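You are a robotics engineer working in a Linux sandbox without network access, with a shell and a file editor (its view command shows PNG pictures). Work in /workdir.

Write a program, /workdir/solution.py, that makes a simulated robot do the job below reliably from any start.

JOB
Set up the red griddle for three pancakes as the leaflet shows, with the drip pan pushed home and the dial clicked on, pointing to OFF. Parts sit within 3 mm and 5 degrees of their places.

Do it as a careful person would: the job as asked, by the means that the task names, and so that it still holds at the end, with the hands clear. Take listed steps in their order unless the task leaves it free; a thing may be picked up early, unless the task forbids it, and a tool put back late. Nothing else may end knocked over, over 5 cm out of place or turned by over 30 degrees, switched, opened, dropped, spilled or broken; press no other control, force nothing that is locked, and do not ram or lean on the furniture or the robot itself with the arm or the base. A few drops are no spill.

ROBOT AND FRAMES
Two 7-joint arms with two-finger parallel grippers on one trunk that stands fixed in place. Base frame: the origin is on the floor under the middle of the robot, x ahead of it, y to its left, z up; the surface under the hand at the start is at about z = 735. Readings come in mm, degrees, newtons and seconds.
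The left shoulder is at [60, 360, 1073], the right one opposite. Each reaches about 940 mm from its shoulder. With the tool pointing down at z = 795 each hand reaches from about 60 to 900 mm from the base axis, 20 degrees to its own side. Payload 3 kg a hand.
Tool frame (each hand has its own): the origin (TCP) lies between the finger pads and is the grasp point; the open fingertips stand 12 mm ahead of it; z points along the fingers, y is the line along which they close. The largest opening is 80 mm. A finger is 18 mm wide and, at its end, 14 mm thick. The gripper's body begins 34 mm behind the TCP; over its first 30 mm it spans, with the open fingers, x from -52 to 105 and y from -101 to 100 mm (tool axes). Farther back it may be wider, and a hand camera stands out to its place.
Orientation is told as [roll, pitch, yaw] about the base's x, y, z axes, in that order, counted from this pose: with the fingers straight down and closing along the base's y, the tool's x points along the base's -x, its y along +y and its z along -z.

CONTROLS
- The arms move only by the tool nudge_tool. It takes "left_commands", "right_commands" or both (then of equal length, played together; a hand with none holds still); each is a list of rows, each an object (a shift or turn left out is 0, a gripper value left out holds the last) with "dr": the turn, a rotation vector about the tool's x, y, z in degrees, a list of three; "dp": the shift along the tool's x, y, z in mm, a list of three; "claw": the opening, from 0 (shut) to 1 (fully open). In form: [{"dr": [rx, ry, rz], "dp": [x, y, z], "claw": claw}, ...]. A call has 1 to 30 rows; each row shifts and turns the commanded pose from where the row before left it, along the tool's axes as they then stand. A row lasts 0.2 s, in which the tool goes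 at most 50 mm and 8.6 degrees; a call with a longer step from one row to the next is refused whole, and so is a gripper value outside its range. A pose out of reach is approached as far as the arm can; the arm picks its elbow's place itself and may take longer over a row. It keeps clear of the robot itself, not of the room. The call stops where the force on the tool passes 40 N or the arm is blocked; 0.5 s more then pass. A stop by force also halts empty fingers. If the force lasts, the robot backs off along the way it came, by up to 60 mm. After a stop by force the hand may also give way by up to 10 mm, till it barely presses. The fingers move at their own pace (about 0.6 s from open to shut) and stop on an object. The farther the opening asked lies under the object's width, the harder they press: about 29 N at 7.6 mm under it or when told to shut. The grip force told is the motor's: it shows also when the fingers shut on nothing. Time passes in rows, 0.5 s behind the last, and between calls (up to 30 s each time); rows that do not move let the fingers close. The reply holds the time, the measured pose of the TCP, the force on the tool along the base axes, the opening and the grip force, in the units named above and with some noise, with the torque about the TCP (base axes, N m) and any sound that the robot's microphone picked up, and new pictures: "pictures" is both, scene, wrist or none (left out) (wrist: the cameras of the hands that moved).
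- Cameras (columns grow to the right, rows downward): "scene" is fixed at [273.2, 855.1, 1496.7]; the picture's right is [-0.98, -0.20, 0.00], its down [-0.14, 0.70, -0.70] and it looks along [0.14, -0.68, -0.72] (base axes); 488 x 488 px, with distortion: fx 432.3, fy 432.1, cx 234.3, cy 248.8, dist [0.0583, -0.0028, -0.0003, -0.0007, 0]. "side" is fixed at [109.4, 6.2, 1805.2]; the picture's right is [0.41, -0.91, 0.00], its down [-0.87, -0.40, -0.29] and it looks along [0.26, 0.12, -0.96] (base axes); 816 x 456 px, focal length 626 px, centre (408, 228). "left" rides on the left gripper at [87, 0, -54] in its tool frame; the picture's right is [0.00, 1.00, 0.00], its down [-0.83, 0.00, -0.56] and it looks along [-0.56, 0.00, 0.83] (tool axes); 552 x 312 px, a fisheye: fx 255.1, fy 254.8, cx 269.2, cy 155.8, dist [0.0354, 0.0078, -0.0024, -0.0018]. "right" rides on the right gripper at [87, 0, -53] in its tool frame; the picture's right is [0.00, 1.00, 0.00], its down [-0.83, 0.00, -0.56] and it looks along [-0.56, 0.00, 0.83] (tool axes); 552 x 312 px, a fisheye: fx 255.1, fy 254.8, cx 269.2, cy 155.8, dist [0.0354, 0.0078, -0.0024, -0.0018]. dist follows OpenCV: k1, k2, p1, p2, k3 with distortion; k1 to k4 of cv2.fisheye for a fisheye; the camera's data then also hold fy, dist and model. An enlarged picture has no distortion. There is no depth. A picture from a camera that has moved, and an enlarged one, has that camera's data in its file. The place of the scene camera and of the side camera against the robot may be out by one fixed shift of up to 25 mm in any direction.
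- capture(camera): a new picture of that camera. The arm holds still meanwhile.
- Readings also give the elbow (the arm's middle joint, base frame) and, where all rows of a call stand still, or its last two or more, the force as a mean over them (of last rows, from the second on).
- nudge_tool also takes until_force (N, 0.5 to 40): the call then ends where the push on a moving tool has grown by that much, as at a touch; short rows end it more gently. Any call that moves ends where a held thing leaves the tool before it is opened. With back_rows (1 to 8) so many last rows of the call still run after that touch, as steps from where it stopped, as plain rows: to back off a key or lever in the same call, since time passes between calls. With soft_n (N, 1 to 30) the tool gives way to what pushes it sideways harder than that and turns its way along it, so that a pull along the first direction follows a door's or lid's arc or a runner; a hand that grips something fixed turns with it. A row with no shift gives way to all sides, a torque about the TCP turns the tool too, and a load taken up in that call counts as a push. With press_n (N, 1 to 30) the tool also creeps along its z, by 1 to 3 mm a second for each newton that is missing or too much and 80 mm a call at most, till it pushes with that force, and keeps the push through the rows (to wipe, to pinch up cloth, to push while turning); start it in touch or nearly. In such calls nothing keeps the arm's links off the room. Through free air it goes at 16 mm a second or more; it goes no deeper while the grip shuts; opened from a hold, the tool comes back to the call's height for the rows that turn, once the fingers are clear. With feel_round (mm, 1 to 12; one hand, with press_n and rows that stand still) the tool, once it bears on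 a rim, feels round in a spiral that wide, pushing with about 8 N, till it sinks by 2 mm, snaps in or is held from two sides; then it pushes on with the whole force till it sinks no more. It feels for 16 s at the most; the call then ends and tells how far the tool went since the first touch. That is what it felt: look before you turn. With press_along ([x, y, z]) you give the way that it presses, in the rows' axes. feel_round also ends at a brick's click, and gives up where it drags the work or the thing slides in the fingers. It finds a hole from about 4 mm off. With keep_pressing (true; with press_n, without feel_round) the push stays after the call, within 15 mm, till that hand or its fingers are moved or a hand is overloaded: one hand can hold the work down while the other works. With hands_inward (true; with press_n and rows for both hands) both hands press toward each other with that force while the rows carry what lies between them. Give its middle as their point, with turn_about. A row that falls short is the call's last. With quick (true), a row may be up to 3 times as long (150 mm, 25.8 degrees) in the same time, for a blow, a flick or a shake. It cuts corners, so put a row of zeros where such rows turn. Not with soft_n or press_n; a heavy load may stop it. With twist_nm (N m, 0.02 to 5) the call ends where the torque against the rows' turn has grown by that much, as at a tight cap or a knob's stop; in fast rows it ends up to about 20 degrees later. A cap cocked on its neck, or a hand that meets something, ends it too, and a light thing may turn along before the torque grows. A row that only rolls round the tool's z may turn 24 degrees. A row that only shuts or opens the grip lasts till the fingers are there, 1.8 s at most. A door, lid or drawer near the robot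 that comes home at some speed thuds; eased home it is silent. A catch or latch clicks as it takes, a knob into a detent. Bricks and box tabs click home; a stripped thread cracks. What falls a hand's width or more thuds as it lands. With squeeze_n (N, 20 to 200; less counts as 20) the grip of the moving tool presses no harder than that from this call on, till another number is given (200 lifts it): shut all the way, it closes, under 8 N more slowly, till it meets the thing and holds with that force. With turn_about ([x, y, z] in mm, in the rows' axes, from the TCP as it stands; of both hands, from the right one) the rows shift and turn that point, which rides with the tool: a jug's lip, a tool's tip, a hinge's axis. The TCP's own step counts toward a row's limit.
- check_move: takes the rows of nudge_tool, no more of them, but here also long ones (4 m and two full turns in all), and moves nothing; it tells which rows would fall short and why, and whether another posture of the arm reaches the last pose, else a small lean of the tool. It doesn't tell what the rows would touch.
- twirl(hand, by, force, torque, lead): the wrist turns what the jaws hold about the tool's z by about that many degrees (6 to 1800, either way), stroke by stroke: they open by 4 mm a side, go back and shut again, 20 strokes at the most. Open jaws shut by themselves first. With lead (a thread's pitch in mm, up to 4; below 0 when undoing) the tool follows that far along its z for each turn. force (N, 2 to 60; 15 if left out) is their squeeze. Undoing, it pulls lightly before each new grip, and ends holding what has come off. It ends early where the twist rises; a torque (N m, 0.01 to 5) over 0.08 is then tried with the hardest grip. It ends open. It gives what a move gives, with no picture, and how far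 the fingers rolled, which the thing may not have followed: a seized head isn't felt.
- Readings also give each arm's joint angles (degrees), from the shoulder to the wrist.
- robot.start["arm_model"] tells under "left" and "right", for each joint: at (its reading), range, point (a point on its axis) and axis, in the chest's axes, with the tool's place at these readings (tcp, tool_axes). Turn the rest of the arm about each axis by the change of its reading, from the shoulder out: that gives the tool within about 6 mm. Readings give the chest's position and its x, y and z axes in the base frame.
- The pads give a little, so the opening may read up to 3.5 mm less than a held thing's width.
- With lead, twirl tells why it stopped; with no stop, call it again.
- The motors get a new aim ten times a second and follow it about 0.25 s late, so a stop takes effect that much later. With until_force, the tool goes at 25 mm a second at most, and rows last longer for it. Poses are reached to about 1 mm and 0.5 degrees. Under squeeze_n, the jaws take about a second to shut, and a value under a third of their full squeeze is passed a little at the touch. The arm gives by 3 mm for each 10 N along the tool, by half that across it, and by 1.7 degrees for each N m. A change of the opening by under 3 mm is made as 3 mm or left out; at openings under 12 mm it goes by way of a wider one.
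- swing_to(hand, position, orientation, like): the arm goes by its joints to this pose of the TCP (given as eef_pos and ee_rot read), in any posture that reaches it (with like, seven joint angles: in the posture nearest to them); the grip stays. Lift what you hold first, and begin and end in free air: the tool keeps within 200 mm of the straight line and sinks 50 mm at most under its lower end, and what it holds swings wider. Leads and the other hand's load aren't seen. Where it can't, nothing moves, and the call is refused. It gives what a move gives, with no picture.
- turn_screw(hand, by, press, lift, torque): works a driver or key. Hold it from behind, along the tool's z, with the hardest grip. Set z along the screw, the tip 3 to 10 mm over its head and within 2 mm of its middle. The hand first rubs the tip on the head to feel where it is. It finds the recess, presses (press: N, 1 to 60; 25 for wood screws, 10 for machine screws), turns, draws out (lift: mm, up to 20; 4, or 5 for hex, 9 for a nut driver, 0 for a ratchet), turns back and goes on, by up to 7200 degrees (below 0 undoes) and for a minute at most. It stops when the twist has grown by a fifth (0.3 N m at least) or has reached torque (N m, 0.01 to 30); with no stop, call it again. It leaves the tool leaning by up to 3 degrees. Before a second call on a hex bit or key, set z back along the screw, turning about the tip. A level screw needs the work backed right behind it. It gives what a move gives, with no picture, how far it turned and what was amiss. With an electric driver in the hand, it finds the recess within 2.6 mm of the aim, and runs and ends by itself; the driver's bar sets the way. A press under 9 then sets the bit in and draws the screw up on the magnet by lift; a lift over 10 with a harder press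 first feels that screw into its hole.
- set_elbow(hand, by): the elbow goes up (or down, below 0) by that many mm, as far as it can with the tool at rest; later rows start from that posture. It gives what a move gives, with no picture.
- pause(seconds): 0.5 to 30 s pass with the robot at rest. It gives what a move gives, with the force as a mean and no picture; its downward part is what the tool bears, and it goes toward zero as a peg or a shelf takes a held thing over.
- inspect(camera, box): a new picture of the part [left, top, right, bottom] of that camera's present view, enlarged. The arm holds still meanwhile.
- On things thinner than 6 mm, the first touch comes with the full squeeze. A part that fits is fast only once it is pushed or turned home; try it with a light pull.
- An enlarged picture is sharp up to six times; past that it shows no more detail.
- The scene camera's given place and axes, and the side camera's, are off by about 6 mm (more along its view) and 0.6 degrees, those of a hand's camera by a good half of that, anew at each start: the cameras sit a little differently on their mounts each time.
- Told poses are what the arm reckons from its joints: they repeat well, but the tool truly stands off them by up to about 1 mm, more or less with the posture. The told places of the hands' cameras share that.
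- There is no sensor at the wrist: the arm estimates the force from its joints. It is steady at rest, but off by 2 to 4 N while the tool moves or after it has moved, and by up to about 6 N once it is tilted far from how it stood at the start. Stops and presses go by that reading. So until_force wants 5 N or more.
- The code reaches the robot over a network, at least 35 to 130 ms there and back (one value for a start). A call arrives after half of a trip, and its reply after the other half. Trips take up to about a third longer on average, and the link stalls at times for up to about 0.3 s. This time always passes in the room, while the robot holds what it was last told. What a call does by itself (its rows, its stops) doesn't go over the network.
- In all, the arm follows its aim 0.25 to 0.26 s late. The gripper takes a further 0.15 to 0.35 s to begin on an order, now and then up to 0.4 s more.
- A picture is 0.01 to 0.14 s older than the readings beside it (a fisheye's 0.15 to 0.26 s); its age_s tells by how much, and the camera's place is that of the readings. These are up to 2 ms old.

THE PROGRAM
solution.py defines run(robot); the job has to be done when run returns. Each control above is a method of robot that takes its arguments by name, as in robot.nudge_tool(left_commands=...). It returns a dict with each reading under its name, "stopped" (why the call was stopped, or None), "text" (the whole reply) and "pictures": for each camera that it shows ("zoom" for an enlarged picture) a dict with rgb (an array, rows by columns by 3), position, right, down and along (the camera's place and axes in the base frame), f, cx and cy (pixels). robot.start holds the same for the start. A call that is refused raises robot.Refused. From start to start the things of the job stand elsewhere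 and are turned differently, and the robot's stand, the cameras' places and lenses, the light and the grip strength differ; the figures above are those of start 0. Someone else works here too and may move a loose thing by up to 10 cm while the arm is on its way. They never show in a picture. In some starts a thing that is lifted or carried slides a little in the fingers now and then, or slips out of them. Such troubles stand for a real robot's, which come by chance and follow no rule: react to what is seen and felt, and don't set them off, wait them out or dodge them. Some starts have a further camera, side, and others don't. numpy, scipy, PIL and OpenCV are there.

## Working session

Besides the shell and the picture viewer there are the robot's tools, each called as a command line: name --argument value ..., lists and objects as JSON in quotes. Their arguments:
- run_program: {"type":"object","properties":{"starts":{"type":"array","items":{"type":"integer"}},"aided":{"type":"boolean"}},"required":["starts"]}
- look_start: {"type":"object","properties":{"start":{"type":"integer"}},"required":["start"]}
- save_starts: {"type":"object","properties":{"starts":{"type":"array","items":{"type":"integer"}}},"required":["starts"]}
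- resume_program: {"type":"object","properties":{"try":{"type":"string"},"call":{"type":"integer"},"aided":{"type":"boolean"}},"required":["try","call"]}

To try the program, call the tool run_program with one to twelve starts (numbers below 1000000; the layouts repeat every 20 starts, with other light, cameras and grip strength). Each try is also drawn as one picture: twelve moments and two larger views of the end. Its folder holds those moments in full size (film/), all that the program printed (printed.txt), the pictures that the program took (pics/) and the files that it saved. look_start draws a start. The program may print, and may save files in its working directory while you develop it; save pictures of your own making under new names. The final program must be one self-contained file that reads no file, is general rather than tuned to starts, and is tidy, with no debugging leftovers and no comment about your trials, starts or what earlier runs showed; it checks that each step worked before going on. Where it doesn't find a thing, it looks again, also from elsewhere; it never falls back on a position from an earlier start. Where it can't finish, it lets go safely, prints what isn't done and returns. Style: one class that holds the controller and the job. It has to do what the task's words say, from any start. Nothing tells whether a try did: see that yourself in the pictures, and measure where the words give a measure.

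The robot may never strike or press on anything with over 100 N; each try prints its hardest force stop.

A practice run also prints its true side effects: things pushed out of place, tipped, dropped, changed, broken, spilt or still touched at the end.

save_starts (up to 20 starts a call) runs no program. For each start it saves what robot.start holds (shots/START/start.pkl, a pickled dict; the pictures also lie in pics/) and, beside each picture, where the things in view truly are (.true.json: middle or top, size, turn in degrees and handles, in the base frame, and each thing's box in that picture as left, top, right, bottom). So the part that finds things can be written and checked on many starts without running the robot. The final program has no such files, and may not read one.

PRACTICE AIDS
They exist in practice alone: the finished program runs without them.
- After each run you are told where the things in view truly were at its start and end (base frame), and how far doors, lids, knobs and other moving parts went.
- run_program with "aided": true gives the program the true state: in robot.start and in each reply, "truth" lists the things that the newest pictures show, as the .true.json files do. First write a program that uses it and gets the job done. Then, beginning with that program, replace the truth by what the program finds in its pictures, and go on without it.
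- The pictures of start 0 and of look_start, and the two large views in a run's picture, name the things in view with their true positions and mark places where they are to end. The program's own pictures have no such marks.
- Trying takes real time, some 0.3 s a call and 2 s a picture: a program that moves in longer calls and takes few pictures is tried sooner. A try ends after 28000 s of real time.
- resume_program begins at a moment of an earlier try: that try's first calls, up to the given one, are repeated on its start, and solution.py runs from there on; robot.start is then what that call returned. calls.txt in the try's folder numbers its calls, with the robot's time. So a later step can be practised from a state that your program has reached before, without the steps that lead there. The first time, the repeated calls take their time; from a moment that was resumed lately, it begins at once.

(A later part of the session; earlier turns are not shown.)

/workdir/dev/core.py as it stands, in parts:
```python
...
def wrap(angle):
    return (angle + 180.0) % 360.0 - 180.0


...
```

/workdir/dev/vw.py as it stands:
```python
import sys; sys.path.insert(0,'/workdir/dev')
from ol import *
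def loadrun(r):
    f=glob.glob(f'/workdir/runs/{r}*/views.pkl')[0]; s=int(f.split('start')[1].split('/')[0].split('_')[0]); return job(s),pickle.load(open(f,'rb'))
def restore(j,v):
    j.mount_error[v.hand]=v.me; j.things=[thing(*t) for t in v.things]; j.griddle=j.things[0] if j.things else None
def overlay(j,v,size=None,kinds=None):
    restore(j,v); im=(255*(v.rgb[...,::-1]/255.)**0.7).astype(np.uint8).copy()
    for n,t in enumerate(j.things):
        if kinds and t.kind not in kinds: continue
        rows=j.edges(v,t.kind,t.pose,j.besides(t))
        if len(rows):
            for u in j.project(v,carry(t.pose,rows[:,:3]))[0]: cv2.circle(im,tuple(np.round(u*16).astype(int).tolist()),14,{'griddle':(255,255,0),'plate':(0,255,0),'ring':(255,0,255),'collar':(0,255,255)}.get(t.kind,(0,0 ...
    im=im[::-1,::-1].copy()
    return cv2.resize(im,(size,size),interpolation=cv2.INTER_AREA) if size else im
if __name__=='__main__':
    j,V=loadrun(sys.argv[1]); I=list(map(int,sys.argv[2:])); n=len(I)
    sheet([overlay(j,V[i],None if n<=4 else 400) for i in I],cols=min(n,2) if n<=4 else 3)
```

resume_program --try "024_start49" --call 232 --aided true

```text
start 49: the program ran to its end; ended at 516 s after 52 calls; force stops 0; side effects: none; picture: runs/026_start49/film.png
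truly, at the start (base frame, mm): red griddle middle [529.0, 163.0, 765.0], turned -90.0 degrees; griddle plate middle [430.0, 583.0, 758.0], turned -3.0 degrees; pancake ring middle [364.0, 297.0, 755.0], turned 39.0 degrees; paper collar middle [363.0, -119.0, 769.0], turned -27.0 degrees; steam cover middle [314.0, -234.0, 788.0], turned -68.0 degrees; pancake ring middle [467.0, 454.0, 763.0], turned 92.0 degrees; paper collar middle [443.0, -130.0, 769.0], turned -91.0 degrees; steam cover middle [441.0, -227.0, 788.0], turned -91.0 degrees; pancake ring middle [550.0, 425.0, 763.0], turned -90.0 degrees; paper collar middle [620.0, -124.0, 767.0], turned -23.0 degrees; steam cover middle [570.0, -239.0, 788.0], turned 44.0 degrees; drip pan middle [325.0, 51.0, 746.0], turned -157.0 degrees; heat dial middle [404.0, -49.0, 752.0], turned -102.0 degrees; beater whisk middle [685.0, -361.0, 819.0], turned -90.0 degrees; whisk rack middle [685.0, -395.0, 800.0], turned -90.0 degrees; beater whisk middle [685.0, -429.0, 819.0], turned -90.0 degrees
truly, at the end (base frame, mm): red griddle middle [531.0, 163.0, 765.0], turned -90.0 degrees; griddle plate middle [561.0, 162.0, 796.0], turned -90.0 degrees; pancake ring middle [555.0, 248.0, 806.0], turned 84.0 degrees; paper collar middle [555.0, 76.0, 812.0], turned -28.0 degrees; steam cover middle [556.0, 76.0, 831.0], turned -68.0 degrees; pancake ring middle [555.0, 162.0, 806.0], turned 62.0 degrees; paper collar middle [556.0, 248.0, 812.0], turned -91.0 degrees; steam cover middle [555.0, 249.0, 831.0], turned -91.0 degrees; pancake ring middle [556.0, 76.0, 806.0], turned -90.0 degrees; paper collar middle [555.0, 162.0, 812.0], turned 22.0 degrees; steam cover middle [556.0, 163.0, 831.0], turned 44.0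 degrees; drip pan middle [464.0, 233.0, 756.0], turned -90.0 degrees; heat dial middle [404.0, -49.0, 752.0], turned -102.0 degrees; white prep board middle [445.0, 493.0, 739.0], turned -90.0 degrees; pump collar middle [560.0, 764.0, 744.0], turned -90.0 degrees; leaflet middle [771.0, 253.0, 868.0], turned -81.0 degrees
```

```bash
cd /workdir; grep -v cover runs/026*/log.txt | cut -c1-200; python3 dev/vw.py 026_start49 2 12
```

```text
   held v0 True [1.38] d (0.1,0.0,0.1) y-0.0 t[ 0.3 -0.1]
   base v1 True [1.10] d (0.1,1.0,0.1) y0.1 t[0. 0.] z-0.0
   ! call 6 t429.4 nudge_tool TOUCH 
  brace True left (-139.5,53.7,56.9) y135.1 t[ -0.3 -45.2] w0.0 F[-10.3  -3.4  27.9] J[8, 31, -14, 123, 68, 59, -13]
     soft [-0.3  0.9 -0.8] [-7.6 -1.  27.2] [array([ 2.6, 62.3,  0.5])]
   ! call 9 t438.1 nudge_tool TOUCH 
   base v2 True [1.08] d (-0.2,1.9,-0.1) y-0.4 t[0. 0.] z-0.2
  push -> False off [ 2.2 95.7  0.6] w25.6 F[ 0.2 -0.2 -1.3] J[50, 45, 17, 103, -37, 35, 93] yaw 0 strain 0.00
  >> put_aside call 13
   held v3 True [0.69 0.73 0.45 0.31 0.98 1.35] d (0.1,-0.7,8.5) y0.4 t[2.2 0.3]
   ! call 17 t454.4 nudge_tool TOUCH 
   confirm v4 True [1.25 1.26 1.26] d (-0.5,-1.1,0.8) y-0.4 t[-0.5 -0.1] z7.0 lean 0.0 
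  >> review call 20
   base v5 True [1.05] d (-0.1,2.1,-0.1) y-0.4 t[0. 0.] z-0.1
  review left ['pan', 'dial']
  check -> False off [339.2 -45.9   0.2]
[([531.0, 163.0, 765.0], -90.0, 0)] [([555.0, 248.0, 806.0], 84.0, 0), ([555.0, 162.0, 806.0], 62.0, 0), ([556.0, 76.0, 806.0], -90.0, 0), ([509.0, -106.0, 754.0], -90.0, 0)]
== pan -70 call 26 t466.6
  plan call 26 0s right cost 1.7 at (269.2,-20.4,7.1) y0.2 t[0. 0.] grip 1 yaw 0 lean 10 spot False
   confirm v8 True [1.26 1.27 1.27] d (-0.2,0.1,-0.4) y-0.2 t[ 0. -0.] z6.6 lean 0.0 
   confirm v9 True [1.15 1.16 1.22] d (-0.3,-0.3,0.9) y0.1 t[0. 0.] z7.5 lean 0.1 
  seize -> True w25.6 F[ 0.9 -1.2  0.2] J[16, 28, 9, 138, -58, 9, 81]
   held v10 True [1.35] d (0.3,-0.1,-0.3) y-0.0 t[ 0.4 -0.1]
   base v11 True [1.10] d (-0.0,-0.2,0.2) y0.1 t[0. 0.] z0.1
   ! call 39 t490.4 nudge_tool TOUCH 
  brace True left (-139.0,53.3,57.0) y135.1 t[  0.2 -45.3] w0.0 F[-10.   -2.8  27.8] J[4, 31, -10, 122, 66, 57, -13]
     soft [-7.2  1.2 -0.5] [-9.4 -2.9 27.2] [array([ 0.8, 37.8,  0.4])]
   base v12 True [1.07] d (-0.0,0.2,0.1) y-0.2 t[0. 0.] z0.1
     soft [-13.1  -0.4  -0.3] [-8.9 -2.6 27. ] [array([0.5, 0.5, 0.4])]
   base v13 True [1.07] d (-0.1,0.2,0.0) y-0.2 t[0. 0.] z0.1
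  push -> True off [0.4 0.5 0.4] w25.6 F[-4.4  3.7 -1.3] J[40, 53, 22, 91, -41, 40, 85] yaw 0 strain 0.00
   base v14 True [1.08] d (-0.8,-0.2,0.5) y0.1 t[0. 0.] z0.6
   confirm v15 True [0.75] d (0.2,1.2,0.8) y-0.3 t[1.5 0.1] z9.8 lean 1.2 
  check -> True off [ 0.6 -1.2  1.2]
[([531.0, 163.0, 765.0], -90.0, 0)] [([464.0, 233.0, 756.0], -90.0, 1)]
```

View /tmp/a.png

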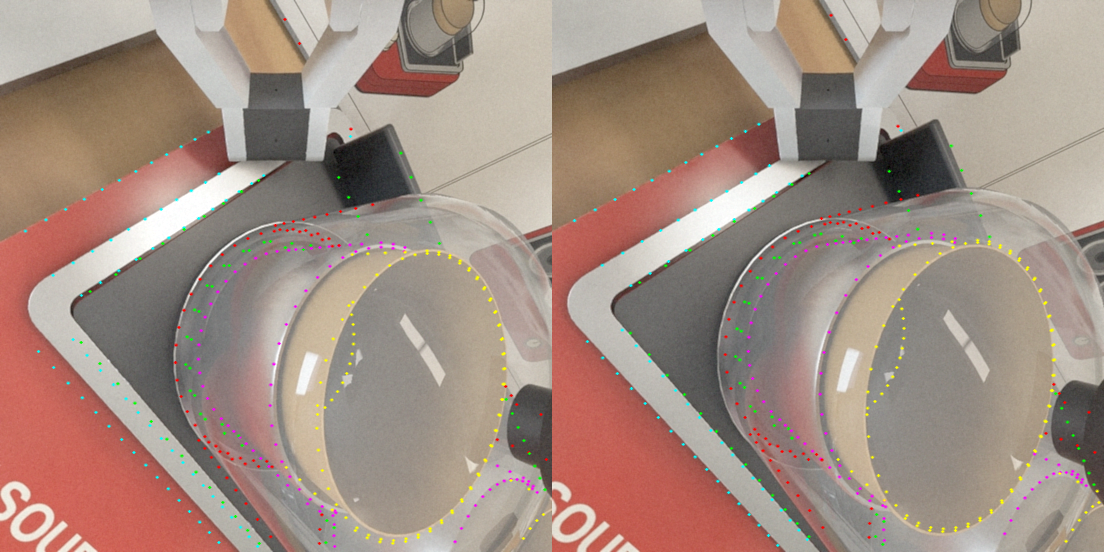

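```bash
cd /workdir
cp -r src src_v2; grep -n '.\{121,\}' src/*.py | wc -l; grep -n '.\{121,\}' src/*.py | awk -F: '{print $1":"$2}' | tr '\n' ' '; python3 - <<'E'
import ast,re
s=open('/workdir/dev/core.py').read(); t=ast.parse(s)
names=[n.name for n in ast.walk(t) if isinstance(n,ast.FunctionDef)]+[x.id for n in t.body if isinstance(n,ast.Assign) for tt in n.targets for x in ast.walk(tt) if isinstance(x,ast.Name)]
print([n for n in names if len(re.findall(r'\b'+n+r'\b',s))<2])
E
which black autopep8 yapf ruff; python3 -c "import black" 
```

```text
76
src/00_head.py:148 src/00_head.py:153 src/00_head.py:155 src/00_head.py:174 src/00_head.py:176 src/00_head.py:183 src/00_head.py:188 src/00_head.py:207 src/00_head.py:238 src/10_shapes.py:11 src/10_shapes.py:12 src/10_shapes.py:14 src/10_shapes.py:15 src/10_shapes.py:18 src/10_shapes.py:30 src/10_shapes.py:41 src/10_shapes.py:46 src/10_shapes.py:56 src/10_shapes.py:57 src/10_shapes.py:62 src/10_shapes.py:69 src/10_shapes.py:84 src/20_arm.py:17 src/20_arm.py:111 src/20_arm.py:123 src/30_camera.py:51 src/30_camera.py:73 src/30_camera.py:88 src/30_camera.py:134 src/30_camera.py:142 src/30_camera.py:160 src/30_camera.py:162 src/30_camera.py:178 src/30_camera.py:228 src/30_camera.py:230 src/30_camera.py:236 src/40_find.py:5 src/40_find.py:12 src/40_find.py:13 src/40_find.py:21 src/40_find.py:48 src/40_find.py:70 src/40_find.py:80 src/40_find.py:105 src/40_find.py:135 src/40_find.py:142 src/40_find.py:146 src/40_find.py:163 src/45_survey.py:16 src/45_survey.py:29 src/45_survey.py:33 src/45_survey.py:43 src/45_survey.py:65 src/45_survey.py:66 src/45_survey.py:110 src/45_survey.py:127 src/45_survey.py:141 src/50_plan.py:22 src/50_plan.py:29 src/50_plan.py:38 src/50_plan.py:49 src/50_plan.py:50 src/50_plan.py:63 src/50_plan.py:65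 src/50_plan.py:78 src/50_plan.py:100 src/50_plan.py:106 src/60_handle.py:5 src/60_handle.py:7 src/60_handle.py:16 src/60_handle.py:19 src/60_handle.py:57 src/60_handle.py:81 src/60_handle.py:107 src/60_handle.py:116 src/60_handle.py:200 ['__init__']which: no black in (/usr/local/sbin:/usr/local/bin:/usr/sbin:/usr/bin:/sbin:/bin)
which: no autopep8 in (/usr/local/sbin:/usr/local/bin:/usr/sbin:/usr/bin:/sbin:/bin)
which: no yapf in (/usr/local/sbin:/usr/local/bin:/usr/sbin:/usr/bin:/sbin:/bin)
which: no ruff in (/usr/local/sbin:/usr/local/bin:/usr/sbin:/usr/bin:/sbin:/bin)
Traceback (most recent call last):
  File "<string>", line 1, in <module>
    import black
ModuleNotFoundError: No module named 'black'
```

```bash
cd /workdir; cat > dev/wrap.py <<'E'
"""Wraps lines over 120 columns inside brackets; lists those it can't."""
import tokenize,io,glob,ast,textwrap,re
W=120
def once(text,skip):
    lines=text.split('\n'); pre='class X:\n' if text.lstrip('\n').startswith('    ') else ''
    toks=list(tokenize.generate_tokens(io.StringIO(pre+text).readline)); off=1 if pre else 0
    for n,l in enumerate(lines):
        if len(l)<=W or l in skip: continue
        stack=[]; c=[]; prev=None
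        for t in toks:
            row=t.start[0]-1-off
            if t.type==tokenize.STRING and t.string.startswith('"""') and row<=n<=t.end[0]-1-off:
                ind=' '*t.start[1]; body=' '.join(x.strip() for x in t.string.split('\n'))
                lines[row:t.end[0]-off]=textwrap.wrap(body,W,initial_indent=ind,subsequent_indent=ind,break_on_hyphens=False); return '\n'.join(lines)
            if row==n and stack and prev is not None and prev.end[0]==t.start[0] and t.type!=tokenize.NL:
                kind=0 if t.string in('for',) else 0.3 if t.string in('if','and','or') else 0.5 if prev.string==',' else 0.7 if t.string in('+','-') and l[t.start[1]+1]==' ' else 0.9 if t.string in ('@','*','/') and l[t.start[1]+1]==' ' else None
                ind=stack[-1]+1
                if kind is not None and t.start[1]<=W and ind+len(l)-t.start[1]<=W and t.start[1]-ind>12: c.append((len(stack)+kind-t.start[1]/400+(len(l)-t.start[1]<14)*.6,t.start[1],ind))
            if t.type==tokenize.OP and t.string in '([{': stack.append(t.start[1])
            if t.type==tokenize.OP and t.string in ')]}': stack.pop()
            prev=t
        if not c: skip.add(l); continue
        _,col,ind=min(c); lines[n:n+1]=[l[:col].rstrip(),' '*ind+l[col:]]; return '\n'.join(lines)
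for f in sorted(glob.glob('/workdir/src/*.py')):
    s=open(f).read(); skip=set()
    while (r:=once(s,skip)) is not None: s=r
    open(f,'w').write(s)
    for l in skip: print(f[-12:],l)
E
python3 dev/wrap.py; diff -r src_v2 src | grep '^>' | cut -c3-
```

```text
30_camera.py                 jacobian, error, weight = np.vstack(jacobians)[:, :free], np.concatenate(errors), np.concatenate(weights)
30_camera.py         return part.pose if lean(pose) < UPSET else pose, share / model.typical - 0.05 * max(0.0, sunk - 3) - 2 * max(0.0, pale - 0.7)
60_handle.py         return length(np.cross(way, ahead)), -way @ ahead, length(rotvec(error)) if SHAPES[part.kind].keyed else lean(error)
    levels = np.vstack([np.linspace(a, b, int(length(np.subtract(b, a)) / 6) + 2)
                        for a, b in zip(profile, profile[1:])])
    """A way to hold a part. The fingers close along the y of the pose at, with the camera at its -x; slant leans the
    hand to that side. They go from opening toward shut and should stop at width."""
    return SimpleNamespace(pose=at @ turn(y=-slant) @ DOWN @ shift(z=-back), opening=opening, width=width,
                           cost=cost, shut=shut)
    return SimpleNamespace(edges=np.vstack(edges), cloud=cloud, pivot=pivot * UP,
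                           boxes=np.reshape(boxes, (-1, 2, 3)).astype(float),
                           typical=typical, yaw_step=yaw_step, tilts=tilts, grips=grips,
                           slack=np.array(slack), keyed=keyed,
    """place is the pose in the griddle's frame once the thing belongs to it; pushed tells that a hand has put it
    there."""
    """The part, seen as turned by spin, is gripped and taken to a place in the griddle's frame or to a spot on the
    table."""
    return length(centre(a) - centre(b)) < 20 and min(angle_between(a.pose @ spin, b.pose)
                                                      for spin in model.symmetries) < 40
    for half, inner, outer, low, high in ((12, 15, 27, -36, -26), (11, 14, 26, -26, -16), (10, 8, 20, -16, -7),
                                          (9, 0, 14, -7, 12)):
        + [frame(132.2, 47.2, 46.2, 1, y=31, corner=2), frame(135.8, 50.8, 52, -1, y=31),
           frame(143.1, 57.6, 52, y=31, corner=10),
           line((-133, -88, 46), (133, -88, 46)), line((-155, -66, 46), (-155, 66, 46)),
           line((155, -66, 46), (155, 66, 46)),
        [block((-155, -88, 0), (155, 88, 46), 9), frame(140, 54, 52, y=31, corner=0)[:, :3],
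         carry(SHAFT, lathe((3, 0), (3, 12)))], 46,
        boxes=[[(-154, -87, 0), (154, 87, 45.5)], [(-142, -26, 45), (142, -20, 51.6)],
               [(-142, 82, 45), (142, 88, 51.6)],
        [line((-200, 0, 4), (200, 0, 4), step=12)]
                     + [line((210 * s, 3, 9), (210 * s, 90, 159), step=12) for s in (-1, 1)],
        grips=[grip(shift(x, 47, 23) @ turn(z=yaw), 20, 4.5, cost=abs(x) / 30) for x in (0, -30, 30)
               for yaw in (0, 180)],
        [lathe((28.5, 0), (28.5, 52))], 40, tubes=[(28.25, 0.2, 51.7, False)],
                    outlines=[(28.5, 2, 50, 0)], typical=0.84,
        [circle(37.4, 0), circle(37.5, 3.5, 0, -1), circle(11, 88.4, -1, -1, count=40),
         circle(11, 78, -1, 1, count=40)],
        [block((-30, -22, 0), (30, 46, 16)), block((-35, -25, 0), (35, -22, 22)), block((-13, -46, 3), (13, -26, 19))],
                 16,
        boxes=[[(-34.5, -24.8, 0.9), (34.5, -22.4, 21.6)], [(-12.4, -45.2, 3.4), (12.4, -24, 18.6)],
               [(-29, -22, 0.5), (29, 45, 15)]],
        grips=[grip(shift(0, y, 16.5) @ turn(z=90), 44, 26, slant, slant / 30)
               for y, slant in ((-38.5, 0), (-40.5, 10))],
        [lathe((16, 0), (13, 18), (0, 18))], 14, tubes=[(12.8, 0, 16.3, True), (15.6, 0.2, 2.3, True)],
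                  outlines=[(13.4, 4, 16, 0)],
    """How a part goes in. route are offsets from its place: it is measured at the first, along with the part base that
    it has to fit into, and goes by feel from the last, aiming past its place until the force touch. Nearer than mouth
    it has entered; if not, it may feel round by so many mm. presses are the forces that are tried until it snaps home.
        self.mount = {hand: inverse(self.tool(hand)) @ self.told_camera(robot.start["pictures"][hand])
                      for hand in HANDS}
            return "every row is in reach" in self.robot.check_move(**{hand + "_commands": self.rows(hand, stops,
                                                                                                     600, 70)})["text"]
            self.call("swing_to", hand=hand, position=pose[:3, 3].tolist(),
                      like=self.robot.start[hand + "_joint angles"],
        """Per pixel, the doubled angle of the edges within spread pixels, as a vector whose length is their
        certainty."""
        for pose, boxes, tubes in solids + [(item.pose, SHAPES[item.kind].boxes, SHAPES[item.kind].tubes)
                                            for item in others]:
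                    rows.append(line(radius * out + low * UP, radius * out + high * UP, darker * out,
                                     step=(high - low) / 9))
        """Moves a shape onto its edges in the views. doubt says how far the first pose may be off along and about the
        base axes. With calibrate, the camera's mount is fitted too. Returns the pose and the share of edges found."""
                       for view, rows in ((view, self.edges(view, kind, pose, others)) for view in views)
                       if len(rows) > 5]
                    weights.append(strength / noise ** 2
                                   / (1 + (error / np.maximum(0.3 * reach, 0.6 * noise)) ** 2) ** 2 / 4)
        return field[..., 0] * (normal[..., 0] ** 2
                                - normal[..., 1] ** 2) + field[..., 1] * 2 * normal[..., 0] * normal[..., 1]
        """Searches and fits a shape near a pose. Its merit is about 1 where the thing is there, and under SURE if
        not."""
        pose, share = self.fit(kind, self.search(kind, guess, views, doubt, others, count=count)[0], views, 2.0,
                               doubt, others)
        points = np.stack(np.meshgrid(np.arange(low[0], high[0], step), np.arange(low[1], high[1], step), [z]),
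                          -1)[:, :, 0]
        red = seen & (colour[..., 0] > 1.7 * colour[..., 1]) & (colour[..., 0] > 50) & (colour[..., 2] > 0.72
                                                                                        * colour[..., 1])
        count, labels, stats, _ = cv2.connectedComponentsWithStats(cv2.morphologyEx(red.astype(np.uint8),
                                                                                    cv2.MORPH_CLOSE, np.ones((3, 3))))
        tries = [self.fit("griddle", self.search("griddle", poses[i], [view], (4, 4, 2, 0.1, 0.1, 2))[0],
                          [view], doubt=LEVEL)
            pose, share = max((self.fit("griddle", self.search("griddle", guess, [view], loose, count=300)[0],
                                        [view], doubt=loose)
        z, x, y = np.meshgrid(TABLE + np.arange(0, 156, LAYER), *(np.arange(low[k], high[k], CELL) for k in (0, 1)),
                              indexing="ij")
            field = inside * (self.sample(self.directions(view, float(np.clip(np.round(2 / np.median(scale)), 2, 8))),
                                          pixels) @ (1, -1j))
            rows = self.outline(kind, carry(inverse(tilt),
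                                            350 * UP)) if model.mark is None or lean(tilt) > 1 else model.mark
                part.pose, merit = self.recognise_resting(part.kind, part.pose, best, (3, 3, 3, tilt, tilt, 4),
                                                          [self.griddle])
        """Adds the missing parts that the views show between two corners of the table; with fallen, also in odd
        poses."""
            upright = self.sightings(views, self.proposals(kind, edge_map, low, [np.eye(4)], floors,
                                                           2 * self.missing(kind) + 4))
            if not nests and (gap(item.pose, solid, middle) < 1
                              or gap(part.pose, model.bounds, centre(item)[None]) < 1):
        poses = [self.viewpoint(hand, target, distance, yaw, slant) for yaw in range(-105, 106, 15)
                 for slant in (10, 25, 40)]
        poses = [self.viewpoint(hand, carry(self.griddle.pose, (x, y, 46)), 350, yaw, 14 if y > 0 else 4)
                 for x, y in spots]
        for hand, x, y in (("left", 540, 150), ("left", 480, 400), ("right", 540, -100), ("left", 620, 250),
                           ("right", 500, -350)):
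            pose = self.solve_mount(hand, self.views_round(hand, carry(self.griddle.pose, 46 * UP), distance, 350, 4),
                                    self.griddle.pose)
                views = self.sweep(hand, np.arange(0, 500, 160) + self.rng.uniform(0, 80), (90, -40, -170),
                                   self.rng.uniform(-30, 30))
                self.detect(views, self.griddle.pose[:2, 3] - (340, 680),
                            self.griddle.pose[:2, 3] + (260, 680), fallen=True)
            pose, merit = self.recognise(part.kind, shift(z=-drop) @ guess, [view], scale * SHAPES[part.kind].slack,
                                         others, 100 + 60 * scale)
            pose, merit = self.recognise("griddle", self.griddle.pose, views, doubt,
                                         self.besides(self.griddle), 160 * scale)
        """How far the part of a kind that lies under a place has shifted in its seat, as a pose in the griddle's
        frame."""
        """Goes up, across and down to a pose, no higher than it takes to clear everything; tells whether it got
        there."""
                if all(self.clearance(hand, pose, clouds) >= (14 if part else 25)
                       for pose in self.trace(hand, stops[:-1], 20)):
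        """The cost of a pose of the hand, from the arm's strain, tight gaps, a turned wrist, reaching into the far
        corners of the table, where other work stands, and having failed there before. NEVER or more if it can't be
        taken."""
        return (5 * strain ** 2 + 8 * (strain > 1) + (np.maximum(14 - gaps, 0) ** 2).sum() / 50
                + NEVER * (gaps.min() < 1)
                + abs(self.wrist_yaw(hand, pose)) / 300 + abs(self.bearing(hand, pose)) / 150
                + max(0.0, overreach) / 40 + 15 * failures)
        """Poses in which a part could be set down on the table, a board or where it came from; upright, or tilted as
        rest."""
        bases = [self.griddle.pose @ shift(*spot)
                 for spot in SPOTS] + [shift(z=TABLE - origin[2, 3]) @ levelled(origin)]
        put += 40 * any(item.place is None and gap(route[-1], model.bounds, surface(item)) < 2
                        for item in self.besides(part))
                     if lean(pose @ DOWN) < 65 and abs(pose[2, 1]) < 0.3
                     and lowest(pose, gripper(way.opening)).min() > floor + 1]
                pick = [self.awkwardness(hand, pose, way.opening, clouds) + (lean(pose @ DOWN) / 45) ** 2
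                        for _, pose in picks]
        """Whether nothing has left the fingers and, where they were told to shut, they are as far apart as the part is
        wide."""
        return not self.held[hand].lost and (way.shut > 0
                                             or (self.width(hand) > 1.0 and abs(self.width(hand) - way.width) < 5))
        self.nudge(hand, [{} for _ in range(rows)], press_n=force,
                   press_along=(-UP @ self.tool(hand)[:3, :3]).tolist(), **options)
        """Looks at a part twice on the way down to it; tells whether it lies as planned. If it is gone, looks for
        it."""
        """Holds the griddle down with shut fingers, so that it doesn't slide away from the pan; tells whether it
        does."""
        cost = self.awkwardness(hand, self.griddle.pose @ place @ inverse(part.in_hand), part.grip.opening,
                                self.clouds(part))
        self.carry_to(hand, self.griddle.pose @ shift(*way.ahead * way.past) @ place, step=2.5, rest=2,
                      until_force=way.touch)
                           key=lambda free: self.awkwardness(hand, free @ inverse(part.in_hand),
                                                             part.grip.opening, clouds))
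```

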